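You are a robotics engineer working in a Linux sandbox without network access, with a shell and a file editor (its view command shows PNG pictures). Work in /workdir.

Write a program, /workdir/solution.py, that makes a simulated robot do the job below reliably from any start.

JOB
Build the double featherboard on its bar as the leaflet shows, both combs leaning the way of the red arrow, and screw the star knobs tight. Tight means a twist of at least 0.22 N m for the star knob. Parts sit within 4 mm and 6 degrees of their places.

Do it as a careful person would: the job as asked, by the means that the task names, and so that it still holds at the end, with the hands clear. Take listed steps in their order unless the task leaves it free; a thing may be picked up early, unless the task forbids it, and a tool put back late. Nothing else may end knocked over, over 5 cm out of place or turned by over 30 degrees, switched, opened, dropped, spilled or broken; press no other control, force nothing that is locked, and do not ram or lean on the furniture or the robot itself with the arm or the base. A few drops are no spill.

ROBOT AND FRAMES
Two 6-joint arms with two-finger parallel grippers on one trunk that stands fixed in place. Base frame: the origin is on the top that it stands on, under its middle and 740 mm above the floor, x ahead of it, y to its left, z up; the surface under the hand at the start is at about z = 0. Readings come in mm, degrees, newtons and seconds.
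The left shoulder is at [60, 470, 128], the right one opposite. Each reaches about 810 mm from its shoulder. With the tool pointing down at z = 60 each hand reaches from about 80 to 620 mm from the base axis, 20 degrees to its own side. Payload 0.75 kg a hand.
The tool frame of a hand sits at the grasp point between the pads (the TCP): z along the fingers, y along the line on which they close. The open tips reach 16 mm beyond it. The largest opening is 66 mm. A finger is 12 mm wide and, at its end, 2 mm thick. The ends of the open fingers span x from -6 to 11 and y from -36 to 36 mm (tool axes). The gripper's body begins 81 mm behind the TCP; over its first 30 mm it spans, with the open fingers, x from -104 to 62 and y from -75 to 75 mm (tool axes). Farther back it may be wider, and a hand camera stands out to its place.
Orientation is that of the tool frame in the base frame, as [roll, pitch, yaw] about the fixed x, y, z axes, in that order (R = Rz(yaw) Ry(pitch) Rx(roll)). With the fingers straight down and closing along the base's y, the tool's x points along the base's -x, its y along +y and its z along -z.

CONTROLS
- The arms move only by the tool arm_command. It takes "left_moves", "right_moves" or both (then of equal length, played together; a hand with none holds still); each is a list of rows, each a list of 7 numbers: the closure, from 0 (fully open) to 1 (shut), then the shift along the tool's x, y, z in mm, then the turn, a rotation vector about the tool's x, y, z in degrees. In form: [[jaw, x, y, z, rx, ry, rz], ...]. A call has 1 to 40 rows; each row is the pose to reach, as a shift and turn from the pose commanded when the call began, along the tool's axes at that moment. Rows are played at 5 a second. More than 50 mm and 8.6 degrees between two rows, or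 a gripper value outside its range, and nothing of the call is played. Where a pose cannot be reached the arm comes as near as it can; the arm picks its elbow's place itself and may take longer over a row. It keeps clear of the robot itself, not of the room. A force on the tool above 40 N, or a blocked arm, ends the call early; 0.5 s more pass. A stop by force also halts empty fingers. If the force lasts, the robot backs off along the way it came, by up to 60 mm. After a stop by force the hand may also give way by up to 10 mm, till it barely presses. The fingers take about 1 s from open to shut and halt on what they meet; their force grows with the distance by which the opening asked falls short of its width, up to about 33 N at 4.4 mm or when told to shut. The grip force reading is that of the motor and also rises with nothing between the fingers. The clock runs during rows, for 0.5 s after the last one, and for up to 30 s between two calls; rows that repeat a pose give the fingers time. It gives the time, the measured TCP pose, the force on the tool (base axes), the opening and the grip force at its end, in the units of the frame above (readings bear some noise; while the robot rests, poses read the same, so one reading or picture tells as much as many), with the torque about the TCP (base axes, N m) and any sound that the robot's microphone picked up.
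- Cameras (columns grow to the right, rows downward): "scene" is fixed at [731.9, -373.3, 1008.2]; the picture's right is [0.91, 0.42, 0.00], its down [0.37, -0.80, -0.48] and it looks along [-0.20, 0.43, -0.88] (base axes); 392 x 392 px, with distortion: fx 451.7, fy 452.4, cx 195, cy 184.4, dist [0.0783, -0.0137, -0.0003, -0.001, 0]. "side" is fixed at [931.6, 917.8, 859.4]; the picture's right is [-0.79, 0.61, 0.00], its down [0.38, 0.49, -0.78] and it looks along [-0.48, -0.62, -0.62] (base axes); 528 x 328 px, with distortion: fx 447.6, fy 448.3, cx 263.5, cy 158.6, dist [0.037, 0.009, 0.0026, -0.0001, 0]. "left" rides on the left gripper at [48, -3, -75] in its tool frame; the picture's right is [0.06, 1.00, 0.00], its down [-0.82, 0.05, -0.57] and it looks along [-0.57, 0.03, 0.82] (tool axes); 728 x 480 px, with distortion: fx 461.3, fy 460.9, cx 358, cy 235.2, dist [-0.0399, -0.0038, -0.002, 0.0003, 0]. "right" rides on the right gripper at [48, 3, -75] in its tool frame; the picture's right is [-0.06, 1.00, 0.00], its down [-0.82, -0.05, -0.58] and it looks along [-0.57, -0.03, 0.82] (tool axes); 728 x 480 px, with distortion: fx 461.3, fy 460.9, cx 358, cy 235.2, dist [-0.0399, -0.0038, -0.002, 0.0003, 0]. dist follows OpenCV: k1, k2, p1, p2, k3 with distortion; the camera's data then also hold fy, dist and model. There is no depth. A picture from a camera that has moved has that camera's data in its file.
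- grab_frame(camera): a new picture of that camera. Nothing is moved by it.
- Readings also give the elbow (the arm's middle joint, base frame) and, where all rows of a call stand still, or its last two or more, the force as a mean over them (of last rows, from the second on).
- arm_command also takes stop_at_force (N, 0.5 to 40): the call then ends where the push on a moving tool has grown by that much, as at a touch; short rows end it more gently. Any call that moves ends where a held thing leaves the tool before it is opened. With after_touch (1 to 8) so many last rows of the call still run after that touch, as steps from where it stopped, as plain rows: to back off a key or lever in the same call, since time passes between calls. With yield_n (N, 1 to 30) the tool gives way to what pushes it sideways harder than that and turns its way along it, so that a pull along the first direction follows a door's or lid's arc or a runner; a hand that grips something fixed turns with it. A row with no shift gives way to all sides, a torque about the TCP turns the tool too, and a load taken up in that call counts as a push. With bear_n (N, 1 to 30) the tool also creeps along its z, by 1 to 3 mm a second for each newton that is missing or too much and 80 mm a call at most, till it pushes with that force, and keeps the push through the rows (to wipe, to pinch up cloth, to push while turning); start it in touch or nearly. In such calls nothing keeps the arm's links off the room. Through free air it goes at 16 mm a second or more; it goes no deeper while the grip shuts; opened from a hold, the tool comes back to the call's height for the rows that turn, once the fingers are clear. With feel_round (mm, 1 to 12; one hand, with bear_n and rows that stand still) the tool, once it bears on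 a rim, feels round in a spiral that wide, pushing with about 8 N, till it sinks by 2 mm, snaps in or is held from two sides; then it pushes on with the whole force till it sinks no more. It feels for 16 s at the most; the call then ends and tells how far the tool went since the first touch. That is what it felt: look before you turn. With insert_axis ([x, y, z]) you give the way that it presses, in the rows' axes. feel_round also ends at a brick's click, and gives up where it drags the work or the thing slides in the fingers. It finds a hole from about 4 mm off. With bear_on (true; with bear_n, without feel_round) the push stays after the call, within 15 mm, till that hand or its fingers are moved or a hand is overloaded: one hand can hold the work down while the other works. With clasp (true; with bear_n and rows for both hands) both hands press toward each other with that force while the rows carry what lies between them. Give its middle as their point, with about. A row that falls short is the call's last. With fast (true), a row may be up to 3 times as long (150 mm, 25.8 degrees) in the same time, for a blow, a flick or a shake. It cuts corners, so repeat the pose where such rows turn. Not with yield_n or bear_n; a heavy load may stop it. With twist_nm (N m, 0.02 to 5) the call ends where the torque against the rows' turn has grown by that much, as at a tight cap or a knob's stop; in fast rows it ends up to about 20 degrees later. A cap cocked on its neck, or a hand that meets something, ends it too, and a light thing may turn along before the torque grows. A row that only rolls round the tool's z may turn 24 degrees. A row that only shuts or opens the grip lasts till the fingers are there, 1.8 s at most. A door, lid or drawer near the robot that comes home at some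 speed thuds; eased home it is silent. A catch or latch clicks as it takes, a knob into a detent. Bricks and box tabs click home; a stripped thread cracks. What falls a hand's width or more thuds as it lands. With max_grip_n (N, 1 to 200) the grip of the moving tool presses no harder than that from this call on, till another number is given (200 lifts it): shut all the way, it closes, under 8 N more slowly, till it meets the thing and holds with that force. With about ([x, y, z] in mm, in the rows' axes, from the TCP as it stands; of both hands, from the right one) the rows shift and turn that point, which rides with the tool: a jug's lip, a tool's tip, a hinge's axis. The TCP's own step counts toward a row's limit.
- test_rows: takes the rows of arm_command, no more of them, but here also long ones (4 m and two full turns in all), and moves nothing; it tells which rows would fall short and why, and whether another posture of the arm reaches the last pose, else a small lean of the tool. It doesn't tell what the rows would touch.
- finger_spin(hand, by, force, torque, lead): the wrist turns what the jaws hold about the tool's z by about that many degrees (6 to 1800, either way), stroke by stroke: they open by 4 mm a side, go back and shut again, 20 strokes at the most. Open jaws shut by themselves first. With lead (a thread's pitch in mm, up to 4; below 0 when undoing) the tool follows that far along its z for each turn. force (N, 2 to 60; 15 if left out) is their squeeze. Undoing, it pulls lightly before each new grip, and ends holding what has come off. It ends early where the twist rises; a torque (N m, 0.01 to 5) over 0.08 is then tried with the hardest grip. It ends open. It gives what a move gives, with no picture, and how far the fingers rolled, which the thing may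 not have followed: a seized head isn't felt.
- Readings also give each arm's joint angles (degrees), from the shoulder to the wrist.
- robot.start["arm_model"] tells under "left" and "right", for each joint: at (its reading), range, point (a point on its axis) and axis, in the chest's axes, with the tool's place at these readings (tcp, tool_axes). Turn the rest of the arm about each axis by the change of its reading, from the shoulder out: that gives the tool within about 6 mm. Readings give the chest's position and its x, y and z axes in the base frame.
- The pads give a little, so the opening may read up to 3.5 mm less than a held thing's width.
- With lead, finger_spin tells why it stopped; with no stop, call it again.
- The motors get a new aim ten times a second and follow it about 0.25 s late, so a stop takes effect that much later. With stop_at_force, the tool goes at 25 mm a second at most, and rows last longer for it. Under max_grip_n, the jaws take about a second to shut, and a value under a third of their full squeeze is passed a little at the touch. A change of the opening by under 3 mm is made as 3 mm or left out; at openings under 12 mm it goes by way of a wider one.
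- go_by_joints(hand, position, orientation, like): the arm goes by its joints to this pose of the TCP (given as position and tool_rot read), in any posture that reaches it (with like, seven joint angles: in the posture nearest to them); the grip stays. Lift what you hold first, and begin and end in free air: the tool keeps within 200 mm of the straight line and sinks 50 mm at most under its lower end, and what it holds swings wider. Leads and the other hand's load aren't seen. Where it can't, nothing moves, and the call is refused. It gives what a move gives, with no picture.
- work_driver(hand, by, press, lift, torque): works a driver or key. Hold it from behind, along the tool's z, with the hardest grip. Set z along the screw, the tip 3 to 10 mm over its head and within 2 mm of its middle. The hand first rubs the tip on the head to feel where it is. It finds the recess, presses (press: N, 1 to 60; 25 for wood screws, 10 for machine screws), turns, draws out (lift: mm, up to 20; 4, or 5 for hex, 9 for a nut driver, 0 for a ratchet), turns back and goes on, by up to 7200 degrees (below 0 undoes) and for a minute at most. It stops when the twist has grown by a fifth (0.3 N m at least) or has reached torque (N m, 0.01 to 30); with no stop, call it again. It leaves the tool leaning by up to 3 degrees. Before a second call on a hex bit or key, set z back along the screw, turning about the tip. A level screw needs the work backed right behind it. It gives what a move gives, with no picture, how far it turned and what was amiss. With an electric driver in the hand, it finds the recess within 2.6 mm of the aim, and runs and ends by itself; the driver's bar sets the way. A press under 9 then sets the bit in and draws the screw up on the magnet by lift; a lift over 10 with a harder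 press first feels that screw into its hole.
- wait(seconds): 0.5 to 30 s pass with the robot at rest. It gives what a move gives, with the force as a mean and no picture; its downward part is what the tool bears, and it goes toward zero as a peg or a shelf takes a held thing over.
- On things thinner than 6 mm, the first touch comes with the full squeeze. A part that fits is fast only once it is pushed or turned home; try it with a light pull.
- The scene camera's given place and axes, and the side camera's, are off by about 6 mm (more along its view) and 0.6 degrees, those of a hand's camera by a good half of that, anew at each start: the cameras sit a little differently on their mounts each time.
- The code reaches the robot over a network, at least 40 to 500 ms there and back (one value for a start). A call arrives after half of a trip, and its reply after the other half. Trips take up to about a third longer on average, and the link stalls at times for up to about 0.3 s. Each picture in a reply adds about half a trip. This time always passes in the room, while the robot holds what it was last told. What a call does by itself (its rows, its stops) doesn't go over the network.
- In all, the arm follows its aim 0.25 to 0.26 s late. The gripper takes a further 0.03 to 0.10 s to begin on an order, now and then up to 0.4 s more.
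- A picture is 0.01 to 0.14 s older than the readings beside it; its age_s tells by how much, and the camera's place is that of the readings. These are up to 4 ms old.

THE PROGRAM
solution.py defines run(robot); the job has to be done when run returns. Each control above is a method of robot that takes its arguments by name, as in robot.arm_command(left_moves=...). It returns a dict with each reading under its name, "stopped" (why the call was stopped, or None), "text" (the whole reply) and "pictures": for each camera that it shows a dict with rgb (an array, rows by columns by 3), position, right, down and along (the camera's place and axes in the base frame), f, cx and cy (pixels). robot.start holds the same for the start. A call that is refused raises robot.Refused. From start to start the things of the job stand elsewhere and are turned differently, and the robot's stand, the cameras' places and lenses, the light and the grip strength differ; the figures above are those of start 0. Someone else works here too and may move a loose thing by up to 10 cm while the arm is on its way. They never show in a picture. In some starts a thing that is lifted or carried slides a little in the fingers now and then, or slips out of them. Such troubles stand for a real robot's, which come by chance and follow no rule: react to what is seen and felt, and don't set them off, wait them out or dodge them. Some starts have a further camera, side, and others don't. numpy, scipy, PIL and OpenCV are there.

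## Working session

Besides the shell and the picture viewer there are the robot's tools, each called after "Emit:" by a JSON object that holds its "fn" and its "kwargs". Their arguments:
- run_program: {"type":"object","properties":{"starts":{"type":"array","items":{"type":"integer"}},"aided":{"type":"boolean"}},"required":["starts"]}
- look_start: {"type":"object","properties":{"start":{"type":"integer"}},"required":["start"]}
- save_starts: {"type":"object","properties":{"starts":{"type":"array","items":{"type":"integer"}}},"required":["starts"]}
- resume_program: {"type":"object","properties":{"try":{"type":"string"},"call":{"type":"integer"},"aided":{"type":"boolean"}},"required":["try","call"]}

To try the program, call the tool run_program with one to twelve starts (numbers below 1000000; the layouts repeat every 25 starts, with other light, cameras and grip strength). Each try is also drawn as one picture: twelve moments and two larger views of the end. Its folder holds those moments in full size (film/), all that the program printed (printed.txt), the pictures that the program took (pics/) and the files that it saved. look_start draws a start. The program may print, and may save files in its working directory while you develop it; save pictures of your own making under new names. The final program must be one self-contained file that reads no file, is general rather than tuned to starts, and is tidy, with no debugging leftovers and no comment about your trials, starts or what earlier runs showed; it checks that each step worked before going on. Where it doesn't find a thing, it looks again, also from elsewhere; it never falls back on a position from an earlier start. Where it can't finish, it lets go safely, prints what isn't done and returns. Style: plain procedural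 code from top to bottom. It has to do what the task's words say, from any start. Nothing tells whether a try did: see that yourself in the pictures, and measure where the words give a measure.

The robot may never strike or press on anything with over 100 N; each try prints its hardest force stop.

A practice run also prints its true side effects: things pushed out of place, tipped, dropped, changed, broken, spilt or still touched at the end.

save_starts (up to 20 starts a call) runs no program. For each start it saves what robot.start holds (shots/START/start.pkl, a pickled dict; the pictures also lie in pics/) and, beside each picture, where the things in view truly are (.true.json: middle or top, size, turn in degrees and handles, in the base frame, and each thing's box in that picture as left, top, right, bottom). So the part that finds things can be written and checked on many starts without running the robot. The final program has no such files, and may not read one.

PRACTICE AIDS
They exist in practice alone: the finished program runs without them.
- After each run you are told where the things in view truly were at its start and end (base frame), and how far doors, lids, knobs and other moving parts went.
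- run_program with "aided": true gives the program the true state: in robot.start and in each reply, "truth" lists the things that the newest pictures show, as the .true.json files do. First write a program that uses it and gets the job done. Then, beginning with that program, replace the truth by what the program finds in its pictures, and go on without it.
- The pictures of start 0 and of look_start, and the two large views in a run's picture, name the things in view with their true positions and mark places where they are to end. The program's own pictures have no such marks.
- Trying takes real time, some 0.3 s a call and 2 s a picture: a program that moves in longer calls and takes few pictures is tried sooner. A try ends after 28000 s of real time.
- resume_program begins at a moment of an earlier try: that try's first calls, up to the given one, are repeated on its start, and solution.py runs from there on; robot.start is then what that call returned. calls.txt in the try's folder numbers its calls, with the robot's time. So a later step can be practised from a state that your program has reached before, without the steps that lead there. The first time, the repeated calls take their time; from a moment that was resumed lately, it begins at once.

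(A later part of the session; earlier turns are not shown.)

```bash
cd /workdir; cat src/a_kin.py src/b_move.py
```

```text
import cv2
import numpy as np
from scipy.linalg import block_diag

HANDS = ("left", "right")
UP = np.array([0.0, 0.0, 1.0])
ARM = {}


# ---------------------------------------------------------------- poses

def rot(v):
    """Rotation matrix of a rotation vector in degrees."""
    return cv2.Rodrigues(np.radians(np.asarray(v, float)))[0]


def rotvec(R):
    """Rotation vector, in degrees, of a rotation matrix."""
    w = np.array([R[2, 1] - R[1, 2], R[0, 2] - R[2, 0], R[1, 0] - R[0, 1]]) / 2
    sine, cosine = np.linalg.norm(w), (np.trace(R) - 1) / 2
    if cosine < -0.9:
        return np.degrees(cv2.Rodrigues(np.ascontiguousarray(R))[0].ravel())
    return np.degrees(w * (np.arctan2(sine, cosine) / sine if sine > 1e-12 else 1))


def frame(p=(0, 0, 0), turn=(0, 0, 0)):
    """4 x 4 pose from a place and a rotation vector."""
    T = np.eye(4)
    T[:3, :3], T[:3, 3] = rot(turn), p
    return T


def inverse(T):
    out = np.eye(4)
    out[:3, :3], out[:3, 3] = T[:3, :3].T, -T[:3, :3].T @ T[:3, 3]
    return out


def apply(T, points):
    return np.asarray(points, float) @ T[:3, :3].T + T[:3, 3]


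def shifted(T, d):
    return frame(d) @ T


def raised(T, dz):
    return frame((0, 0, dz)) @ T


def between(A, B, t):
    """The pose a share t of the way from A to B."""
    T = A @ frame(turn=t * rotvec(A[:3, :3].T @ B[:3, :3]))
    T[:3, 3] = A[:3, 3] + t * (B[:3, 3] - A[:3, 3])
    return T


def bearing(v):
    return np.degrees(np.arctan2(v[1], v[0]))


def wrap(angle, period=360):
    return (angle + period / 2) % period - period / 2


def leaning(p, heading, lean, roll=0):
    """Tool pose at p whose fingers point down, leaning forward along a heading."""
    return frame(p, (0, 0, heading)) @ frame(turn=(0, 180 - lean, 0)) @ frame(turn=(0, 0, roll))


# ---------------------------------------------------------------- kinematics

def set_up_arm(hand, start):
    model = start["arm_model"][hand]
    points = np.array(model["point"]) + start["chest position"]
    upper = points[3] - points[1]
    ARM[hand] = {
        "shoulder": points[1],
        "lengths": (np.linalg.norm(upper), np.linalg.norm(points[5] - points[3]),
                    np.linalg.norm(np.array(model["tcp"]) - model["point"][5])),
        "bend": np.degrees(np.arctan2(np.hypot(*upper[:2]), upper[2])) - model["at"][1],
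        "error": np.zeros(18),
        "jaw": 0.0,
        "load": None,
        "engaged": False,
        "mount": inverse(read_pose(hand, start)) @ camera_pose(start["pictures"][hand]),
    }
    note(hand, start)


def links(hand, q):
    """Elbow, wrist and tool pose at joint angles q (signs as on the right arm)."""
    arm = ARM[hand]
    upper, fore, tool = arm["lengths"]
    swing = rot((0, 0, q[0]))
    elbow = arm["shoulder"] + swing @ rot((0, q[1] + arm["bend"], 0))[:, 2] * upper
    R = swing @ rot((0, q[1] + q[2] - 90, 0))
    wrist = elbow + R[:, 0] * fore
    T = np.eye(4)
    T[:3, :3] = R @ rot((q[3], 0, 0)) @ rot((0, q[4] + 90, 0)) @ rot((0, 0, q[5]))
    T[:3, 3] = wrist + T[:3, 2] * tool
    return elbow, wrist, T


def joints_for(hand, T):
    """Joint angles, elbow up, for a tool pose; the arm stretches toward one out of reach."""
    arm = ARM[hand]
    upper, fore, tool = arm["lengths"]
    w = T[:3, 3] - T[:3, 2] * tool - arm["shoulder"]
    span = min(np.linalg.norm(w), upper + fore - 1e-6)
    rise = np.degrees(np.arctan2(w[2], np.hypot(w[0], w[1])))
    at_shoulder = np.degrees(np.arccos((upper ** 2 + span ** 2 - fore ** 2) / (2 * upper * span)))
    at_elbow = np.degrees(np.arccos((upper ** 2 + fore ** 2 - span ** 2) / (2 * upper * fore)))
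    q = [bearing(w), 90 - rise - at_shoulder - arm["bend"], 180 - at_elbow + arm["bend"]]
    M = (rot((0, 0, q[0])) @ rot((0, q[1] + q[2] - 90, 0))).T @ T[:3, :3] @ rot((0, -90, 0))
    wrist = np.arctan2(M[1, 0], -M[2, 0]), np.arccos(np.clip(M[0, 0], -1, 1)), np.arctan2(M[0, 1], M[0, 2])
    return np.r_[q, np.degrees(wrist)]


def read_pose(hand, reply):
    roll, pitch, yaw = reply[hand + "_tool_rot"]
    return (frame(reply[hand + "_position"], (0, 0, yaw)) @ frame(turn=(0, pitch, 0))
            @ frame(turn=(roll, 0, 0)))


def foot_shift(hand, error):
    """How the arm's foot is off, from the error vector: joint zeros, foot, camera mount."""
    shoulder = ARM[hand]["shoulder"]
    return frame(shoulder + error[6:9], error[9:12]) @ frame(-shoulder)


def true_pose(hand, q, error=None):
    error = ARM[hand]["error"] if error is None else error
    return foot_shift(hand, error) @ links(hand, q + error[:6])[2]


def joints_for_true(hand, T):
    error = ARM[hand]["error"]
    return joints_for(hand, inverse(foot_shift(hand, error)) @ T) - error[:6]


# ---------------------------------------------------------------- moving

# Degrees by which each joint's aim may change before friction lets the joint follow.
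BAND = np.array([0.3, 0.72, 0.45, 0.15, 0.15, 0.32])


def sag(hand, q):
    """Degrees by which each joint's aim has to lead to bear the arm's weight."""
    elbow, _, T = links(hand, q)
    out = rot((0, 0, q[0]))[:, 0]
    reach, tilt = (elbow - ARM[hand]["shoulder"]) @ out / 300, T[:3, 2] @ out
    return np.array([0, -0.55 - 0.87 * reach - 0.2 * tilt, -0.7 - 0.14 * tilt, 0, 0.05 - 0.3 * tilt, 0])


def note(hand, reply):
    ARM[hand].update(q=joints_for(hand, read_pose(hand, reply)), width=reply[hand + "_grip_width"], reply=reply)


def where(hand):
    return true_pose(hand, ARM[hand]["q"])


def goal(hand):
    return true_pose(hand, ARM[hand]["goal"])


def anchor(robot, hand, q):
    """Go to joint angles q in such a way that the commanded pose is known exactly."""
    arm, aim = ARM[hand], q + sag(hand, q)
    T = links(hand, aim)[2]
    arm.update(aim=arm["q"], goal=arm["q"], push=np.zeros(6))
    angles = np.degrees([np.arctan2(T[2, 1], T[2, 2]), -np.arcsin(T[2, 0]), np.arctan2(T[1, 0], T[0, 0])])
    note(hand, robot.go_by_joints(hand=hand, position=T[:3, 3].tolist(), orientation=angles.tolist(),
                                  like=list(arm["reply"][hand + "_joint angles"])))
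    arm.update(aim=aim, goal=q)


def play(robot, hand, aims):
    """Play joint aims as rows of tool poses."""
    arm = ARM[hand]
    for first in range(0, len(aims), 40):
        back = inverse(links(hand, arm["aim"])[2])
        steps = [back @ links(hand, q)[2] for q in aims[first:first + 40]]
        rows = [[arm["jaw"], *T[:3, 3].tolist(), *rotvec(T[:3, :3]).tolist()] for T in steps]
        reply = robot.arm_command(**{hand + "_moves": rows})
        note(hand, reply)
        arm["aim"] = aims[first + len(rows) - 1]
        if reply["stopped"]:
            anchor(robot, hand, arm["q"])
            raise RuntimeError(f"the {hand} arm was stopped: {reply['stopped']}")


def follow(robot, hand, qs):
    """Lead the joints along qs, against weight and friction."""
    arm, aims = ARM[hand], []
    for q in qs:
        arm["push"], arm["goal"] = np.clip(arm["push"] + (q - arm["goal"]) * 8, -0.8, 0.8), q
        aims.append(q + sag(hand, q) + arm["push"] * BAND)
    play(robot, hand, aims)


def joint_line(a, b):
    n = int(np.ceil(max(np.abs(b - a)[:3].sum() / 2.4, np.abs(b - a).sum() / 6)))
    return [a + (b - a) * k / n for k in range(1, n + 1)]


def glide(robot, hand, T, step=12):
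    """Go straight to a tool pose, in rows of so many millimetres."""
    A = goal(hand)
    gap = gap_between(A, T)
    n = int(np.ceil(max(np.linalg.norm(gap[:3]) / step, np.linalg.norm(gap[3:]) / 5, 1)))
    follow(robot, hand, [joints_for_true(hand, between(A, T, k / n)) for k in range(1, n + 1)])


def creep(robot, hand, poses, offset, point=(0, 0, 0)):
    """Go through close-set poses; gives the offset in the aim that keeps a point of the tool on course."""
    for T in poses:
        glide(robot, hand, shifted(T, offset), 4)
        offset = offset + 0.5 * np.clip(apply(T, point) - apply(where(hand), point), -4, 4)
    return offset


def stay(robot, hand, rows=2):
    play(robot, hand, [ARM[hand]["aim"]] * rows)


def set_jaw(robot, hand, opening, rows=3):
    ARM[hand]["jaw"] = float(1 - opening / 66)
    stay(robot, hand, rows)
```

```bash
cd /workdir; cat src/c_see.py src/d_fit.py
```

```text
# ---------------------------------------------------------------- shapes
# A thing's frame lies in the middle of its foot, z up. The bar's x follows the red arrow,
# a comb's teeth stand on its +y side and lean along +x, and a knob has a lobe along +y.

def circle(r, z, at=(0, 0), n=24):
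    a = (np.arange(n) + 0.5) * 2 * np.pi / n
    return np.c_[at[0] + r * np.cos(a), at[1] + r * np.sin(a), np.full(n, z)]


def star_radius(points):
    return 17.2 + 2.8 * np.cos(5 * np.arctan2(points[..., 0], points[..., 1]))


def star(z):
    unit = circle(1, 0, n=60)
    return unit * star_radius(unit)[:, None] + [0, 0, z]


def box(x0, x1, y0, y1, z):
    return np.array([[x0, y0, z], [x1, y0, z], [x1, y1, z], [x0, y1, z]], float)


def prism(top, foot):
    return np.vstack([top, top * [1, 1, 0] + [0, 0, foot]])


STUD, STUD_TOP, SLOT_Y = 45, 80, -6.8
ARROW = np.array([[75.3, -2.5, 9.6], [87.3, -2.5, 9.6], [87.3, -6.9, 9.6], [96.8, 0, 9.6],
                  [87.3, 6.9, 9.6], [87.3, 2.5, 9.6], [75.3, 2.5, 9.6]])
TEETH = np.array([[-70, 7.3, 18], [58, 7.3, 18], [70, 29, 18], [-58, 29, 18]])
SHEET = np.array([[-210.0, -95, 0], [210, -95, 0], [210, 57, 265], [-210, 57, 265]])
LOBES = [prism(np.roll(star(22), -9 - 12 * k, 0)[:12], 10) for k in range(5)]

# Convex pieces of each kind with their colours; the first one gives the main colour.
SOLIDS = {
    "mat": [("mat", prism(box(-430, 430, -170, 170, 0), -1))],
    "leaflet": [(None, SHEET), (None, box(-210, 210, -96, 96, 1))],
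    "bar": [("wood", prism(box(-110.4, 110.4, -24, 24, 8.1), 0)), (None, prism(box(-100, 100, -9.5, 9.5, 9), 8)),
            ("red", prism(ARROW[[0, 2, 3, 4, 6]] * [1, 0.7, 1], 8))]
    + [(None, prism(circle(4, STUD_TOP, (x, 0), 8), 9)) for x in (-STUD, STUD)],
    "comb": [("red", prism(TEETH, 0)), ("ash", prism(box(-70.2, 70.2, -29, 7.3, 18), 0))],
    "spacer": [("walnut", prism(circle(14, 18), 0))],
    "washer": [("brass", prism(circle(12, 3), 0))],
    "peg": [("wood", prism(circle(8, 15), 0))],
    "blot": [(None, prism(circle(12, 2), 0))],
    "knob": [("black", prism(circle(14, 22), 10)), ("black", prism(circle(9, 10), 0))]
    + [("black", lobe) for lobe in LOBES] + [("warm", prism(circle(5.5, 22.3), 21))],
}
# The tilts at which the parts that can fall over come to rest.
TILTS = {"knob": (0, -41, 50, -90, 90, 180), "spacer": (0, 90)}


def resting(kind, T):
    """The pose of a part that is turned as at T and lies on the origin."""
    points = apply(T, np.vstack([solid for _, solid in SOLIDS[kind]]))
    return shifted(T, -np.r_[points[:, :2].mean(0), points[:, 2].min()])


def upright(T):
    return T[2, 2] > 0.95


def along(corners, step, closed=True):
    """Points along a polygon, each with its direction."""
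    out = []
    for a, b in zip(corners, np.roll(corners, -1, 0) if closed else corners[1:]):
        length = np.linalg.norm(b - a)
        n = max(1, int(length / step))
        out.append(np.c_[a + np.outer((np.arange(n) + 0.5) / n, b - a), np.tile((b - a) / length, (n, 1))])
    return np.vstack(out)


def rim(loop):
    """The points of a smooth loop, each with its direction."""
    d = np.roll(loop, -1, 0) - np.roll(loop, 1, 0)
    return np.c_[loop, d / np.linalg.norm(d, axis=1)[:, None]]


def facing(edge, eye, side):
    """That part of an edge whose wall faces the eye (side 1) or turns away from it (side -1)."""
    d = eye[:2] - edge[:, :2]
    return edge[side * (edge[:, 4] * d[:, 0] - edge[:, 3] * d[:, 1]) > 0.15 * np.linalg.norm(d, axis=1)]


def flanks(r, z0, z1, eye, at=(0, 0), step=3):
    """The two outlines of an upright cylinder."""
    d = eye[:2] - at
    spread = np.degrees(np.arccos(min(1, r / np.linalg.norm(d))))
    feet = [rot((0, 0, bearing(d) + s * spread))[:, 0] * r + [*at, 0] for s in (-1, 1)]
    return np.vstack([along(np.array([p + z0 * UP, p + z1 * UP]), step, False) for p in feet])


def star_outline(eye, rounding=2.4):
    """Where the rounded edges of a knob's star turn away from the eye."""
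    edge = np.vstack([facing(rim(star(16.05)), eye, side) for side in (-1, 1)])
    out, ray = np.cross(edge[:, 3:], UP), eye - edge[:, :3]
    normal = (ray[:, 2:] * out - np.sum(ray * out, 1)[:, None] * UP) * np.sign(eye[2] - 16.05)
    normal /= np.linalg.norm(normal, axis=1)[:, None]
    edge[:, :3] += rounding * (normal - out) + (5.95 - rounding) * np.sign(normal[:, 2:]) * UP
    return edge


def contour(kind, eye):
    """The sharp edges that a thing shows to an eye, both in the thing's frame."""
    if kind == "spacer":
        end = 1 if eye[2] > 9 else -1
        return np.vstack([rim(circle(4.2, 9 + 9 * end, n=16)), facing(rim(circle(13.75, 17.75, n=36)), eye, -end),
                          facing(rim(circle(13.75, 0.25, n=36)), eye, end), flanks(14, 2, 16, eye)])
    if kind == "washer":
        close = [rim(circle(12.1, 3, n=36)), facing(rim(circle(12.1, 0, n=36)), eye, 1), rim(circle(4.3, 3, n=16))]
        return np.vstack(close) if np.linalg.norm(eye) < 130 else rim(circle(12, 3, n=36))
    if kind == "knob":
        walls = np.vstack([star_outline(eye), facing(rim(circle(8.95, 0)), eye, np.sign(eye[2])),
                           flanks(9, 1, 9, eye, step=0.8)])
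        rays = (eye - walls[:, :3]) / (eye[2] - walls[:, 2:3])
        cuts = np.stack([walls[:, :3] + rays * (z - walls[:, 2:3]) for z in (11, 13, 16, 19, 21)])
        buried = (np.linalg.norm(cuts[..., :2], axis=2) < star_radius(cuts) - 0.7).any(0)
        steep = 0.2 * np.linalg.norm(eye)
        return np.vstack([walls[~buried]] + [rim(circle(5.5, 22.4))] * int(eye[2] - 22 > steep)
                         + [rim(circle(4, 0, n=16))] * int(-eye[2] > steep))
    if kind == "tip":
        return np.vstack([rim(circle(3, 0, n=20)), facing(rim(circle(3.95, -1.6, n=16)), eye, 1),
                          flanks(3.95, -11, -1.6, eye)])
    if kind == "comb":
        slots = [circle(4.2, 18, (x, SLOT_Y)) for x in (-STUD, STUD)]
        return np.vstack([along(box(-70.2, 70.2, -29, 7.3, 18), 5)]
                         + [rim(s) + np.outer(np.sign(s[:, 1] - SLOT_Y), [0, 1.45, 0, 0, 0, 0]) for s in slots])
    return np.vstack([facing(along(box(-110.4, 110.4, -24, 24, 8.1), 5), eye, -1), along(ARROW, 3)]
                     + [flanks(r, z0, z1, eye, (x, 0)) for x in (-STUD, STUD)
                        for r, z0, z1 in ((3.8, 14, 48), (4, 52, 76))])


def finger(side, width, margin):
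    """Hull of a finger in the tool frame."""
    rings = [(16 + margin, 6, 4), (-45, 27, 32), (-58, 22, 60)]
    return np.vstack([box(-x - margin, x + margin, width / 2 - margin, width / 2 + y + margin, z)
                      for z, x, y in rings]) * [1, side, 1]


# ---------------------------------------------------------------- pictures

def camera_pose(shot):
    T = frame(shot["position"])
    u, _, v = np.linalg.svd(np.array([shot["right"], shot["down"], shot["along"]]).T)
    T[:3, :3] = u @ v
    return T


def project(pic, points):
    """Pixels of points given in the camera's frame."""
    x, y = np.moveaxis(points[..., :2] / np.maximum(points[..., 2:], 5), -1, 0)
    k1, k2, p1, p2, k3 = pic["dist"]
    r2 = np.minimum(x * x + y * y, 1.5)
    gain = 1 + r2 * (k1 + r2 * (k2 + r2 * k3))
    a, b = np.clip(x, -1, 1), np.clip(y, -1, 1)
    return np.stack([pic["cx"] + pic["f"] * (x * gain + 2 * p1 * a * b + p2 * (r2 + 2 * a * a)),
                     pic["cy"] + pic["fy"] * (y * gain + 2 * p2 * a * b + p1 * (r2 + 2 * b * b))], -1)


def pixels(pic, points):
    return project(pic, apply(inverse(pic["eye"]), points))


def sample(image, at, outside=0):
    at = np.asarray(at, np.float32).reshape(len(at), -1, 2)
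    return cv2.remap(image, at, None, cv2.INTER_LINEAR, borderValue=(outside,) * 4)


def in_front(points, near=25):
    """The corners of that part of a convex piece that lies in front of a camera."""
    ahead, behind = points[points[:, 2] >= near, None], points[None, points[:, 2] < near]
    cuts = ahead + (behind - ahead) * (ahead[..., 2:] - near) / (ahead[..., 2:] - behind[..., 2:])
    return np.vstack([ahead[:, 0], cuts.reshape(-1, 3)])


def cover(pic, things):
    """For each pixel the height of the highest of these things, or of the hand, that lies over it."""
    heights, back = np.full(pic["rgb"].shape[:2], -99, np.float32), inverse(pic["eye"])
    pieces = [apply(thing["pose"], solid) for thing in things for _, solid in SOLIDS[thing["kind"]]]
    pieces = sorted([(p[:, 2].max(), p) for p in pieces], key=lambda piece: piece[0])
    for top, piece in pieces + [(999, p) for p in pic["fingers"]]:
        corners = in_front(apply(back, piece), 5 if top == 999 else 25)
        if len(corners):
            hull = cv2.convexHull(np.clip(project(pic, corners), -20000, 20000).round().astype(np.int32))
            cv2.fillConvexPoly(heights, hull, float(top))
            cv2.polylines(heights, [hull], True, float(top), 7 if pic["fingers"] else 2)
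    return heights


def ramp(value, low, high):
    return np.clip((value - low) / (high - low), 0, 1)


def tell_colours(pic, ground, things):
    """How much each pixel looks like each material, judged against the mat's colour at these points."""
    logs = np.log(cv2.GaussianBlur(pic["rgb"].astype(np.float32), (0, 0), 0.6) + 10)
    at = pixels(pic, ground)
    seen = sample(logs, at)[sample(cover(pic, things), at, 999) < 0]
    grey = np.median(seen, 0) if len(seen) > 20 else np.full(3, np.log(180), np.float32)
    r, g, b = np.moveaxis(logs - grey, -1, 0)
    light, redder, warmer = (r + g + b) / 3, r - g, g - b
    glare = float(np.log(265) - grey.mean())
    white = ramp(light, min(0.5 * glare, 0.15), min(0.85 * glare, 0.3))
    tint = np.abs(redder) + np.abs(warmer)
    pic["colours"] = {
        "mat": ramp(tint, 0.25, 0.12) * ramp(light, 0.25, 0.15) * ramp(light, -0.7, -0.4),
        "wood": np.maximum(white, ramp(tint, 0.1, 0.2) * ramp(light, -0.2, -0.05) * ramp(redder, 0.4, 0.3)),
        "ash": ramp(light, min(0.3 * glare, 0.05), min(0.6 * glare, 0.2)) * ramp(redder, 0.19, 0.13),
        "red": np.maximum(ramp(redder, 0.25, 0.45), ramp(redder - warmer, 0.1, 0.3)),
        "walnut": ramp(redder, 0.08, 0.16) * ramp(redder, 0.55, 0.4) * ramp(light, 0, -0.12)
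        * ramp(warmer - redder, 0.18, 0.05),
        "brass": np.maximum(white, ramp(warmer - redder, 0.08, 0.22)),
        "black": ramp(light, -0.1, -0.55) * ramp(tint, 0.4, 0.24),
        "warm": np.maximum(white, ramp(warmer, 0.08, 0.22)),
    }


# ---------------------------------------------------------------- finding things by colour

def stencil(kind, T, eye, pixel):
    """Which colour a thing at T shows where, as cast from the eye onto the level of its foot."""
    pieces = sorted([(colour, apply(T, solid)) for colour, solid in SOLIDS[kind]], key=lambda p: p[1][:, 2].max())
    cast = [((eye + (p - eye) * ((eye[2] - T[2, 3]) / np.maximum(eye[2] - p[:, 2:], 5)))[:, :2] - T[:2, 3]) / pixel
            for _, p in pieces]
    corner = np.floor(np.vstack(cast).min(0)) - 6
    labels = np.zeros((np.vstack(cast).max(0) - corner + 7).astype(int)[::-1], np.uint8)
    colours = list(dict.fromkeys(colour for colour, _ in SOLIDS[kind]))
    for lids in (False, True):
        for (colour, p), spots in zip(pieces, cast):
            spots = spots[p[:, 2] > p[:, 2].mean()] if lids else spots
            shaded = colour in ("wood", "ash") and not lids
            hull = cv2.convexHull(((spots - corner) * 16).round().astype(np.int32))
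            cv2.fillConvexPoly(labels, hull, 99 if shaded else colours.index(colour) + 1, shift=4)
    gap = cv2.distanceTransform((labels != 1).astype(np.uint8), cv2.DIST_L2, 3)
    around = (labels == 0) & (gap < 5)
    masks = [(colours[0], around)] + [(colour, labels == k + 1) for k, colour in enumerate(colours) if colour]
    masks += [("mat", around)] * {"knob": 1, "spacer": 1, "washer": 2}.get(kind, 0)
    return corner, [(colour, np.float32(mask / mask.sum())) for colour, mask in masks if mask.any()]


def seek(pic, kind, poses, reach, pixel, heights, least=0.5):
    """Best match of a kind, shifted by up to reach from one of the poses: its score and its pose."""
    origin, n = poses[0][:3, 3], np.ceil(np.ones(2) * reach / pixel).astype(int)
    stencils = [stencil(kind, T, pic["eye"][:3, 3], pixel) for T in poses]
    low = np.min([corner for corner, _ in stencils], 0) - n
    high = np.max([corner + masks[0][1].shape[::-1] for corner, masks in stencils], 0) + n
    x, y = np.meshgrid(np.arange(low[0], high[0]), np.arange(low[1], high[1]))
    at = pixels(pic, origin + np.stack([x, y, 0 * x], -1) * pixel)
    free = np.float32(sample(heights, at, 999) < origin[2] + 1)
    wanted = {colour for _, masks in stencils for colour, _ in masks}
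    maps = {colour: sample(pic["colours"][colour], at) * free for colour in wanted}
    best = 0, poses[0]
    for T, (corner, masks) in zip(poses, stencils):
        (x0, y0), (rows, columns) = (corner - n - low).astype(int), masks[0][1].shape + 2 * n[::-1]
        window = np.s_[y0:y0 + rows, x0:x0 + columns]
        shown = [cv2.matchTemplate(free[window], weights, cv2.TM_CCORR) for _, weights in masks]
        shares = [cv2.matchTemplate(maps[colour][window], weights, cv2.TM_CCORR) / np.maximum(part, least)
                  for (colour, weights), part in zip(masks, shown)]
        score = (shares[1] - shares[0]) * np.minimum(shown[0] / least, 1)
        for share, part in zip(shares[2:], shown[2:]):
            score *= 0.4 + 0.6 * np.minimum(1.3 * share + 0.7 * ramp(part, least, 0), 1)
        _, top, _, spot = cv2.minMaxLoc(cv2.GaussianBlur(score, (0, 0), 0.7))
        if top > best[0]:
            best = top, shifted(T, [*(spot - n) * pixel, 0])
    return best


def turned(T, angles):
    return [frame(T[:3, 3], (0, 0, a)) @ frame(-T[:3, 3]) @ T for a in angles]


def seek_leaflet(pic, mat):
    """Best match of the leaflet, standing behind the mat, by the bright rim of its sheet: its score and its pose."""
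    blue = np.float32(cv2.morphologyEx(pic["rgb"][..., 2], cv2.MORPH_CLOSE, np.ones((5, 5))))
    edge, T = along(SHEET, 25), frame(mat[:3, 3] * [1, 1, 0] - [300, 0, 0], (0, 0, 90))
    normal = np.cross(SHEET[1] - SHEET[0], SHEET[3] - SHEET[0])
    inward = np.cross(normal / np.linalg.norm(normal), edge[:, 3:])
    for xs, ys, step, angles in ((120, 250, 10, range(-24, 25, 3)), (20, 20, 2.5, range(-4, 5))):
        shifts = np.array([(x, y, 0) for x in np.arange(-xs, xs + 1, step) for y in np.arange(-ys, ys + 1, step)])
        matches = []
        for A in turned(T, angles):
            inner, outer = [sample(blue, pixels(pic, apply(A, edge[:, :3] + by * inward) + shifts[:, None]), np.nan)
                            for by in (step + 2, -step - 2)]
            scores = np.nan_to_num(np.clip((inner - outer) / 25, -1, 1)).mean(1)
            matches.append((scores.max(), shifted(A, shifts[scores.argmax()])))
        score, T = max(matches, key=lambda match: match[0])
    return score, T


# ---------------------------------------------------------------- measuring things by their edges

def gap_between(A, B):
    """Shift and turn from pose A to pose B, along the axes of A."""
    D = inverse(A) @ B
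    return np.r_[D[:3, 3], rotvec(D[:3, :3])]


def moved_by(T, step):
    return T @ frame(step[:3], step[3:])


def clear_edges(pic, kind, T, heights):
    """The contour points that nothing hides, their pixels and normals, and their share of all."""
    edge = contour(kind, apply(inverse(T), pic["eye"][:3, 3]))
    points = apply(T, edge[:, :3])
    at = pixels(pic, points)
    ahead = pixels(pic, apply(T, edge[:, :3] + 0.1 * edge[:, 3:])) - at
    normals = ahead[:, ::-1] * [-1, 1] / (np.linalg.norm(ahead, axis=1)[:, None] + 1e-9)
    clear = sample(heights, at, 999)[:, 0] < points[:, 2] + 1
    clear &= apply(inverse(pic["eye"]), points)[:, 2] > 20
    return edge[clear, :3], at[clear], normals[clear], clear.mean()


def nearest_edges(pic, at, normals, reach):
    """How far along each normal the likeliest edge lies, and whether there is one."""
    steps = np.arange(-reach - 1, reach + 1.1, 0.5)
    lines = at[:, None] + steps[:, None] * normals[:, None]
    profile = sum(sample(pic["smooth"], lines + k * (normals[:, None, ::-1] * [1, -1])) for k in (-1, 0, 1)) / 3
    slope, steps = np.linalg.norm(profile[:, 2:] - profile[:, :-2], axis=2), steps[2:-2]
    peaks = (slope[:, 1:-1] >= slope[:, 2:]) & (slope[:, 1:-1] > slope[:, :-2]) & (slope[:, 1:-1] > 4)
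    best = np.argmax(peaks * np.minimum(slope[:, 1:-1], 30) * np.exp(-(steps / reach) ** 2), 1)
    rows = np.arange(len(at))
    a, b, c = slope[rows, best], slope[rows, best + 1], slope[rows, best + 2]
    return steps[best] + 0.25 * (a - c) / np.minimum(a - 2 * b + c, -1e-6), peaks[rows, best]


def fit_edges(pic, kind, T, sigma, heights, reaches=(8, 5, 3, 2)):
    """Fit a thing's contour to the picture, from a pose T that is known to within sigma.

    Gives the pose, the picture's own evidence about it (a quadratic cost), and how many
    of the contour's clear points found their edge.
    """
    start, back, prior = T, inverse(pic["eye"]), np.diag(1 / np.square(sigma))
    for reach in reaches:
        points, at, normals, _ = clear_edges(pic, kind, T, heights)
        if len(points) < 12:
            return None
        offsets, found = nearest_edges(pic, at, normals, reach)
        base = project(pic, apply(back @ T, points))
        J = np.stack([np.sum((project(pic, apply(back @ moved_by(T, d), points)) - base) * normals, 1)
                      for d in np.eye(6) * 0.01], 1) / 0.01
        step = np.zeros(6)
        for scale in reach * np.array([2, 0.7, 0.3, 0.25]):
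            weights = found / (1 + ((offsets - J @ step) / scale) ** 2) / 0.5 ** 2
            A = J.T @ (J * weights[:, None])
            step = np.linalg.solve(A + prior, J.T @ (weights * offsets) - prior @ gap_between(start, T))
        T, left = moved_by(T, step), offsets - J @ step
    hits = np.sum(found * np.exp(-(left / 1.2) ** 2))
    return {"pose": T, "A": A, "b": J.T @ (weights * left), "hits": hits, "share": hits / len(points)}


def best_fit(pic, kind, starts, sigma, heights, reaches=(8, 5, 3, 2)):
    """The first good fit from these starting poses, or else the best one."""
    best = {"hits": 0, "share": 0}
    for T in starts:
        fit = fit_edges(pic, kind, T, sigma, heights, reaches)
        if fit and fit["hits"] > 1.1 * best["hits"]:
            best = fit
        if best["share"] > 0.8:
            break
    return best


def grid(firsts, seconds):
    """All pairs of these numbers, the smallest first."""
    return sorted([(a, b) for a in firsts for b in seconds], key=np.linalg.norm)
```

```bash
cd /workdir; cat src/e_map.py src/g_look.py
```

```text
# ---------------------------------------------------------------- the map
# The things' places and the arms' errors are estimated together from all sightings.

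THINGS = []     # what is on the table now
MARKS = []      # each place at which a thing has rested
VIEWS = []      # each hand picture's joint angles and sightings
DOUBT = {}      # covariance of the two arms' errors and of the marks
ERROR_SIGMA = np.array([1, 0.5, 0.5, 2.5, 2, 2.5, 4, 4, 4, 0.3, 0.3, 0.3, 2.5, 2, 3, 0.25, 0.25, 0.25])
MAT_TOP, PEG_TOP = 9, 19
PIXEL = {"mat": 5, "bar": 2, "comb": 2, "knob": 1.5, "spacer": 1.25, "washer": 1.25}
YAWS = {"mat": (180, 6), "bar": (360, 4), "comb": (360, 6), "knob": (72, 12), "spacer": (1, 1), "washer": (1, 1)}
STOCK = {"mat": 1, "leaflet": 1, "bar": 1, "comb": 2, "spacer": 2, "washer": 2, "knob": 2}
LIKELY = 0.2


def put(thing, T, sigma, shared=0):
    """Note that a thing now rests at T, to within sigma and a shift shared with other such notes."""
    thing["pose"], thing["mark"] = T, len(MARKS)
    MARKS.append({"pose": T, "prior": T, "sigma": np.array(sigma, float),
                  "shared": np.r_[T[:2, :3].T * shared, np.zeros((3, 2))]})
    DOUBT["all"] = block_diag(DOUBT["all"], np.diag(np.square(sigma)))


def add(kind, T, sigma, shared=0):
    THINGS.append({"kind": kind})
    put(THINGS[-1], T, sigma, shared)
    return THINGS[-1]


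def put_on_mat(thing, T, doubt):
    """Note that a part lies on the mat at about T, upright or fallen over."""
    if upright(T):
        put(thing, frame((*T[:2, 3], MAT_TOP), (0, 0, bearing(T[:3, 0]))), [doubt, doubt, 0.3, 0.1, 0.1, 2 * doubt])
    else:
        put(thing, T, np.repeat([doubt, 2 * doubt], 3))


def forget(thing):
    THINGS[:] = [other for other in THINGS if other is not thing]


def of_kind(kind):
    return [thing for thing in THINGS if thing["kind"] == kind]


def loose(kind):
    return [thing for thing in of_kind(kind) if "place" not in thing]


def others(thing):
    return [other for other in THINGS if other is not thing and other["kind"] != "mat"]


def mat_points(step=20):
    x, y = np.meshgrid(np.arange(-420, 421, step), np.arange(-160, 161, step))
    return apply(of_kind("mat")[0]["pose"], np.c_[x.ravel(), y.ravel(), np.zeros(x.size)])


def eye_pose(hand, q, error):
    return true_pose(hand, q, error) @ frame(error[12:15]) @ ARM[hand]["mount"] @ frame(turn=error[15:])


def carried_over(T):
    """Matrix that takes a small shift and turn into the axes of the frame T."""
    R, (x, y, z) = T[:3, :3].T, np.radians(T[:3, 3])
    return np.block([[R, R @ [[0, z, -y], [-z, 0, x], [y, -x, 0]]], [0 * R, R]])


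def sighting_slopes(view, mark):
    """Which unknowns a sighting depends on, and how."""
    T = inverse(view["eye"]) @ MARKS[mark]["pose"]
    columns = np.r_[18 * HANDS.index(view["hand"]) + np.arange(18), 36 + 6 * mark + np.arange(6)]
    return T, columns, np.c_[-carried_over(T) @ view["slopes"], np.eye(6)]


def solve(rounds=2):
    for _ in range(rounds):
        sigma = np.concatenate([ERROR_SIGMA] * 2 + [mark["sigma"] for mark in MARKS])
        off = np.concatenate([ARM[hand]["error"] for hand in HANDS]
                             + [gap_between(mark["prior"], mark["pose"]) for mark in MARKS])
        shared = np.vstack([np.zeros((36, 2))] + [mark["shared"] for mark in MARKS])
        H = np.linalg.inv(np.diag(sigma ** 2) + shared @ shared.T)
        pull = -H @ off
        for view in VIEWS:
            view["eye"] = eye_pose(view["hand"], view["q"], ARM[view["hand"]]["error"])
            for seen in view["seen"]:
                T, columns, J = sighting_slopes(view, seen["mark"])
                miss = seen["root"] @ gap_between(seen["pose"], T) - seen["aim"]
                weight = 1 / (1 + miss @ miss / 20) if seen["settled"] else 1
                J, seen["settled"] = seen["root"] @ J, True
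                H[np.ix_(columns, columns)] += weight * J.T @ J
                pull[columns] -= weight * J.T @ miss
        DOUBT["all"] = np.linalg.inv(H)
        step = DOUBT["all"] @ pull
        for k, hand in enumerate(HANDS):
            ARM[hand]["error"] = ARM[hand]["error"] + step[18 * k:18 * k + 18]
        for mark, change in zip(MARKS, step[36:].reshape(-1, 6)):
            mark["pose"] = moved_by(mark["pose"], change)
    for thing in THINGS:
        thing["pose"] = MARKS[thing["mark"]]["pose"]


def expected_doubt(pic, thing):
    """Covariance of a thing's pose as this picture should show it."""
    _, columns, J = sighting_slopes(pic["view"], thing["mark"])
    return J @ DOUBT["all"][np.ix_(columns, columns)] @ J.T


def as_sighting(pic, fit):
    """A fit as a weighted measurement, with the errors that all its edge points share."""
    far = np.linalg.norm(fit["pose"][:3, 3] - pic["eye"][:3, 3])
    ray = apply(inverse(fit["pose"]), pic["eye"][:3, 3])
    shared = block_diag(np.eye(3) * (0.15 + far / 2000) ** 2 + np.outer(ray, ray) * 0.004 ** 2, np.eye(3) * 0.25 ** 2)
    A = fit["A"] + np.eye(6) * 1e-4
    root = np.linalg.cholesky(np.linalg.inv(np.linalg.inv(A) + shared)).T
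    return {"pose": inverse(pic["eye"]) @ fit["pose"], "root": root, "aim": root @ np.linalg.solve(A, fit["b"]),
            "settled": False}


def surprise(pic, thing, seen):
    """Squared Mahalanobis distance of a sighting from what the map expects."""
    miss = seen["root"] @ gap_between(seen["pose"], inverse(pic["eye"]) @ thing["pose"]) - seen["aim"]
    return miss @ np.linalg.solve(np.eye(6) + seen["root"] @ expected_doubt(pic, thing) @ seen["root"].T, miss)


def by_colour(pic, thing, sigma, heights, wide):
    """Where a thing's colours show, near its place on the map or within a wider reach; None if nowhere."""
    kind, (period, step) = thing["kind"], YAWS[thing["kind"]]
    count = (period / 2 if wide or kind == "knob" else min(period / 2, 3 * sigma[5])) // (step / 2)
    angles, reach = np.arange(-count, count + 1) * step / 2, wide or 5 + 3 * sigma[:2].max()
    score, T = seek(pic, kind, turned(thing["pose"], angles if period > 1 else [0]), reach, PIXEL[kind], heights, 0.35)
    if kind == "bar" and seek(pic, kind, turned(T, [180]), 4, PIXEL[kind], heights, 0.35)[0] > 1.3 * score:
        T = turned(T, [180])[0]
    if reach > 25:
        score, T = seek(pic, kind, turned(T, np.arange(-3, 4) * step / 3), 15, PIXEL[kind], heights, 0.35)
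    return T if score > LIKELY else None


def sight(pic, thing, wide=0):
    """Measure a thing in a hand picture and enter it in the map; tells whether it was seen."""
    kind, heights = thing["kind"], cover(pic, others(thing))
    sigma = np.sqrt(np.diag(expected_doubt(pic, thing)))
    known = not wide and sigma[:2].max() < 2 and (sigma[5] < 5 or YAWS[kind][0] == 1)
    needed = (0.35 if kind in ("bar", "comb") else 0.7) * (0.6 if known else 1)
    if not wide and clear_edges(pic, kind, thing["pose"], heights)[3] < needed:
        return False
    leeway = np.r_[3, 3, np.hypot(sigma[2:5], 0.5), 4]
    fit = fit_edges(pic, kind, thing["pose"], leeway, heights) if known else None
    if not fit or fit["share"] < 0.7:
        T = by_colour(pic, thing, sigma, heights, wide)
        fits = [fit, None if T is None else fit_edges(pic, kind, T, leeway, heights)]
        fit = max(fits, key=lambda f: f["hits"] if f else 0)
    if not fit or fit["share"] < 0.55:
        return False
    seen = as_sighting(pic, fit)
    if surprise(pic, thing, seen) > 30:
        if fit["share"] < 0.7:
            return False
        shift = fit["pose"][:3, 3] - thing["pose"][:3, 3]
        turn = bearing(fit["pose"][:3, 0]) - bearing(thing["pose"][:3, 0])
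        T = shifted(turned(thing["pose"], [turn])[0], shift * [1, 1, 0])
        put(thing, T, [20, 20, 0.3, 0.1, 0.1, 20] if upright(T) else np.full(6, 10))
    pic["view"]["seen"].append(dict(seen, mark=thing["mark"]))
    thing["view"] = pic["view"]
    if sigma[:2].max() > 2 or wide:
        solve()
        place_eye(pic)
    return True


def sight_lie(pic, thing):
    """Measure a part anew in a close picture, trying each way in which it can lie; tells whether one fits."""
    kind, heights, fits = thing["kind"], cover(pic, others(thing)), []
    spot = seek(pic, kind, [frame((*thing["pose"][:2, 3], MAT_TOP))], 35, PIXEL[kind], heights, 0.35)[1][:3, 3]
    for tilt in TILTS[kind]:
        for yaw in range(0, 360, 15) if tilt % 180 else range(0, *YAWS[kind]):
            T = frame(spot, (0, 0, yaw)) @ resting(kind, frame(turn=(tilt, 0, 0)))
            score, T = seek(pic, kind, [T], 12, PIXEL[kind], heights, 0.35)
            fit = score > LIKELY and fit_edges(pic, kind, T, [2, 2, 2, 4, 4, 4], heights, (14, 8, 5, 3, 2))
            fits += [fit] if fit and fit["hits"] > 30 else []
    best = max(fits, key=lambda fit: fit["share"], default=None)
    if not best or best["share"] < 0.7:
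        return False
    put_on_mat(thing, best["pose"], 1.5)
    return sight(pic, thing)


def shows(pic, thing):
    return thing.get("view") is pic["view"]


def place_eye(pic):
    view, arm = pic["view"], ARM[pic["view"]["hand"]]
    tool, load = true_pose(view["hand"], view["q"]), arm["load"]
    pic["eye"] = view["eye"] = eye_pose(view["hand"], view["q"], arm["error"])
    pic["fingers"] = [apply(tool, finger(side, pic["width"], pic["margin"])) for side in (-1, 1)]
    pic["fingers"] += [apply(tool @ load["pose"], solid) for _, solid in SOLIDS[load["kind"]]] if load else []


def hand_picture(hand, shot):
    arm = ARM[hand]
    q = joints_for(hand, camera_pose(shot) @ inverse(arm["mount"]))
    eye = eye_pose(hand, q, arm["error"])
    slopes = np.stack([gap_between(eye, eye_pose(hand, q, arm["error"] + d)) for d in np.eye(18) * 0.01], 1) / 0.01
    first = 18 * HANDS.index(hand) + 12
    pic = dict(shot, view={"hand": hand, "q": q, "slopes": slopes, "seen": []}, width=arm["width"],
               margin=0.7 + 1.5 * np.sqrt(np.diag(DOUBT["all"])[first:first + 3].max()),
               smooth=cv2.GaussianBlur(shot["rgb"].astype(np.float32), (0, 0), 0.7))
    VIEWS.append(pic["view"])
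    place_eye(pic)
    tell_colours(pic, mat_points(), others(None))
    return pic


def bar_pose():
    """The bar's frame: that of its holder, and the play between the two."""
    bar = of_kind("bar")[0]
    return bar["pose"] @ frame(bar.get("play", (0, 0, 0)))


def sight_tip(pic):
    """Measure the bar's play from the tip of the stud that is next to the fingers."""
    bar, fingers = of_kind("bar")[0], where(pic["view"]["hand"])[:3, 3]
    tip = min([frame((x, 0, STUD_TOP)) for x in (-STUD, STUD)], key=lambda S: np.linalg.norm((bar["pose"] @ S)[:3, 3] - fingers))
    if np.linalg.norm((bar["pose"] @ tip)[:3, 3] - fingers) < 70:
        starts = [bar_pose() @ tip @ frame((x, y, 0)) for x, y in grid(np.arange(-4.5, 5, 1.5), np.arange(-4.5, 5, 1.5))]
        fit = best_fit(pic, "tip", starts, [2, 2, 0.5, 0.01, 0.01, 0.01], cover(pic, others(bar)), (4, 3, 2))
        if fit["share"] > 0.7 and fit["hits"] > 22:
            bar["play"] = gap_between(bar["pose"] @ tip, fit["pose"])[:3] * [1, 1, 0]


def sight_all(pic):
    """Sight whatever the picture shows well enough, the large things first."""
    for kind in ("comb", "bar", "knob", "spacer", "washer"):
        for thing in sorted(of_kind(kind), key=lambda t: np.linalg.norm(t["pose"][:3, 3] - pic["eye"][:3, 3])):
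            near = np.linalg.norm(thing["pose"][:3, 3] - pic["eye"][:3, 3]) < 450
            if near and (kind in ("comb", "bar") or expected_doubt(pic, thing)[:2, :2].trace() < 20 ** 2):
                sight(pic, thing)
    solve()
    place_eye(pic)


def search(pic, kind, centre, reach):
    """The best match of a kind near a place, among what the known things leave free."""
    (period, step), heights = YAWS[kind], cover(pic, others(None))
    score, T = seek(pic, kind, turned(frame(centre), np.arange(0, period, step)), reach, PIXEL[kind] * 1.6, heights)
    for fine in (0.5, 0.2):
        poses = turned(T, np.arange(-2, 3) * step * fine if period > 1 else [0])
        score, T = seek(pic, kind, poses, PIXEL[kind] * 10, PIXEL[kind], heights)
    return score, T


def add_from(pic, kind, height):
    """Add to the map the best match of a kind, if there is a likely one."""
    if kind == "mat":
        score, T = search(pic, kind, (500, 0, height), 200)
    elif kind == "leaflet":
        score, T = seek_leaflet(pic, of_kind("mat")[0]["pose"])
    else:
        area = mat_points()[:, :2]
        score, T = search(pic, kind, (*area.mean(0), height), np.ptp(area, axis=0) / 2 + 15)
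    if score < 0.75 * LIKELY:
        return None
    doubt, shared = (10, 0) if VIEWS else (5, 15)
    return add(kind, T, [doubt, doubt, 0.3, 0.1, 0.1, 20 if kind == "knob" else 3], shared)


def take_stock(shot):
    """Add to the map what is missing there and shows in a picture of a fixed camera."""
    pic = dict(shot, eye=camera_pose(shot), fingers=[])
    x, y = np.meshgrid(np.arange(300, 700, 20), np.arange(-400, 401, 20))
    tell_colours(pic, mat_points() if THINGS else np.c_[x.ravel(), y.ravel(), np.full(x.size, MAT_TOP)], [])
    for mat in of_kind("mat"):
        seen = seek(pic, "mat", [mat["pose"]], 60, PIXEL["mat"], cover(pic, []))[1]
        pic["eye"] = shifted(pic["eye"], (mat["pose"] - seen)[:3, 3])
    for kind, count in STOCK.items():
        for _ in range(count - len(of_kind(kind)) if kind == "mat" or THINGS else 0):
            on_peg = kind == "washer" and len(of_kind("peg") + loose("washer")) < 2
            add_from(pic, kind, PEG_TOP if on_peg else MAT_TOP)
    solve()


# ---------------------------------------------------------------- getting about and looking

LIFTS = sorted([(a, b) for a in (0, 5, 10, 18, 30) for b in (0, 5, 10, 18, 30)], key=sum)
# Views that show each arm's errors: the thing, the distance, and the hand's turn, lean and roll.
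SURVEY = [("comb", 380, 0, 0, 0), ("comb", 240, 0, 0, 70), ("comb", 240, 0, 0, -70), ("spacer", 220, 35, 25, 0),
          ("washer", 220, -35, 25, 0), ("knob", 230, 0, 0, 0), ("bar", 340, 0, 0, 0), ("bar", 260, -35, 25, 0),
          ("bar", 260, 35, 25, 0), ("bar", 260, 0, 10, 60), ("bar", 260, 0, 10, -60)]


def travel(robot, hand, q):
    """Swing to joint angles q, lifting the arm on the way as far as the things below it need."""
    if np.abs(q - ARM[hand]["goal"]).max() < 0.5:
        return
    arm, walls, ways = ARM[hand], obstacles(others(None)), []
    for first, last in LIFTS:
        stops = [arm["goal"], arm["goal"] - np.eye(6)[1] * first, q - np.eye(6)[1] * last, q]
        legs = [joint_line(a, b) for a, b in zip(stops, stops[1:])]
        way = np.array([arm["goal"]] + sum(legs, []))
        gaps = np.array([room(hand, p, max(arm["width"], 66 * (1 - arm["jaw"])), walls, arm["load"]) for p in way])
        gone = 1.5 * np.r_[0, np.abs(np.diff(way, axis=0))[:, :3].sum(1).cumsum()][:, None]
        wanted = np.minimum(25, np.minimum(gaps[0] + gone, gaps[-1] + gone[-1] - gone))
        ways.append(((wanted - gaps).max(), legs))
        if ways[-1][0] < 2:
            break
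    for leg in min(ways, key=lambda way: way[0])[1]:
        follow(robot, hand, leg)


def parked(hand):
    side = 1 if hand == "left" else -1
    return joints_for(hand, leaning((280, 560 * side, 280), 20 * side, 0))


def park(robot, hand):
    travel(robot, hand, parked(hand))


def go(robot, hand, T, opening):
    park(robot, HANDS[1 - HANDS.index(hand)])
    ARM[hand]["jaw"] = 1 - opening / 66
    travel(robot, hand, joints_for_true(hand, T))


def look(robot, hand):
    stay(robot, hand)
    pic = hand_picture(hand, robot.grab_frame(camera=hand)["pictures"][hand])
    sight_all(pic)
    return pic


def look_at(robot, hand, p, far, turn=0, lean=0, roll=0):
    """Take a hand picture of a point, leaning further as the reach needs; None if it is out of reach."""
    walls, heading = obstacles(others(None)), bearing(p - ARM[hand]["shoulder"]) + turn
    for more in range(0, 50, 5):
        T = leaning(p, heading, lean + more, roll) @ frame((0.36 * far - 48, 0, 75 - 0.933 * far))
        if cost_of(hand, [T], 66, walls, 30) < 4.5:
            go(robot, hand, T, 66)
            return look(robot, hand)
    return None


def nearest_first(p):
    return sorted(HANDS, key=lambda hand: np.linalg.norm(p - ARM[hand]["shoulder"]))


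def look_round(robot, thing, distance):
    """Pictures of a thing from one side after another."""
    p = thing["pose"][:3, 3]
    near, far = nearest_first(p)
    for hand, further, turn, lean in ((near, 0, 0, 0), (near, 40, 30, 15), (far, 0, 0, 0), (near, 40, -30, 15)):
        pic = look_at(robot, hand, p, distance + further, turn, lean)
        if pic:
            yield pic


def visit(robot, thing):
    """Look for a thing at its place and round about, and from close by if it may have fallen over."""
    free = "place" not in thing
    seen = any(shows(pic, thing) or free and sight(pic, thing, 120) for pic in look_round(robot, thing, 260))
    if free and thing["kind"] in TILTS:
        return any(sight_lie(pic, thing) for pic in look_round(robot, thing, 160)) or seen
    return seen


def look_from_afar(robot, camera):
    for hand in HANDS:
        park(robot, hand)
    if camera in robot.start["pictures"]:
        take_stock(robot.grab_frame(camera=camera)["pictures"][camera])


def sweep(robot, kind):
    """Search the whole mat with the hand cameras for one more part of a kind."""
    for turn in (0, 30):
        for x in (-280, -90, 90, 280):
            p = apply(of_kind("mat")[0]["pose"], (x, 0, 0))
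            pic = look_at(robot, nearest_first(p)[0], p, 360, turn)
            for height in [MAT_TOP, PEG_TOP if kind == "washer" else MAT_TOP, MAT_TOP] if pic else []:
                thing = add_from(pic, kind, height)
                if thing and sight(pic, thing) and visit(robot, thing):
                    return
                if thing:
                    thing["kind"] = "blot"


def find(robot, kind):
    """See to it that the map holds every part of a kind, each one seen by a hand camera."""
    for source in ("scene", "side", "hands", "hands", None):
        for thing in of_kind(kind):
            if "view" not in thing and not visit(robot, thing):
                thing["kind"] = "blot"
        if len(of_kind(kind)) == STOCK[kind]:
            break
        if source == "hands":
            sweep(robot, kind)
        elif source:
            look_from_afar(robot, source)
    for blot in of_kind("blot"):
        forget(blot)
    if len(of_kind(kind)) < STOCK[kind]:
        raise RuntimeError(f"a {kind} is not to be found")


def survey(robot):
    """Find the things, and learn from pictures of them where the hands truly are."""
    for camera in ("scene", "side", "scene"):
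        if len(THINGS) < sum(STOCK.values()):
            look_from_afar(robot, camera)
    if not all(of_kind(kind) for kind in ("mat", "leaflet", "bar")):
        raise RuntimeError("the mat, the leaflet or the bar is not to be found")
    for hand in HANDS:
        for kind, *view in SURVEY:
            places = [thing["pose"][:3, 3] + 10 * UP for thing in of_kind(kind) or of_kind("bar")]
            look_at(robot, hand, min(places, key=lambda p: np.linalg.norm(p - ARM[hand]["shoulder"])), *view)
    for kind in ("bar", "comb", "spacer", "washer", "knob"):
        find(robot, kind)
```

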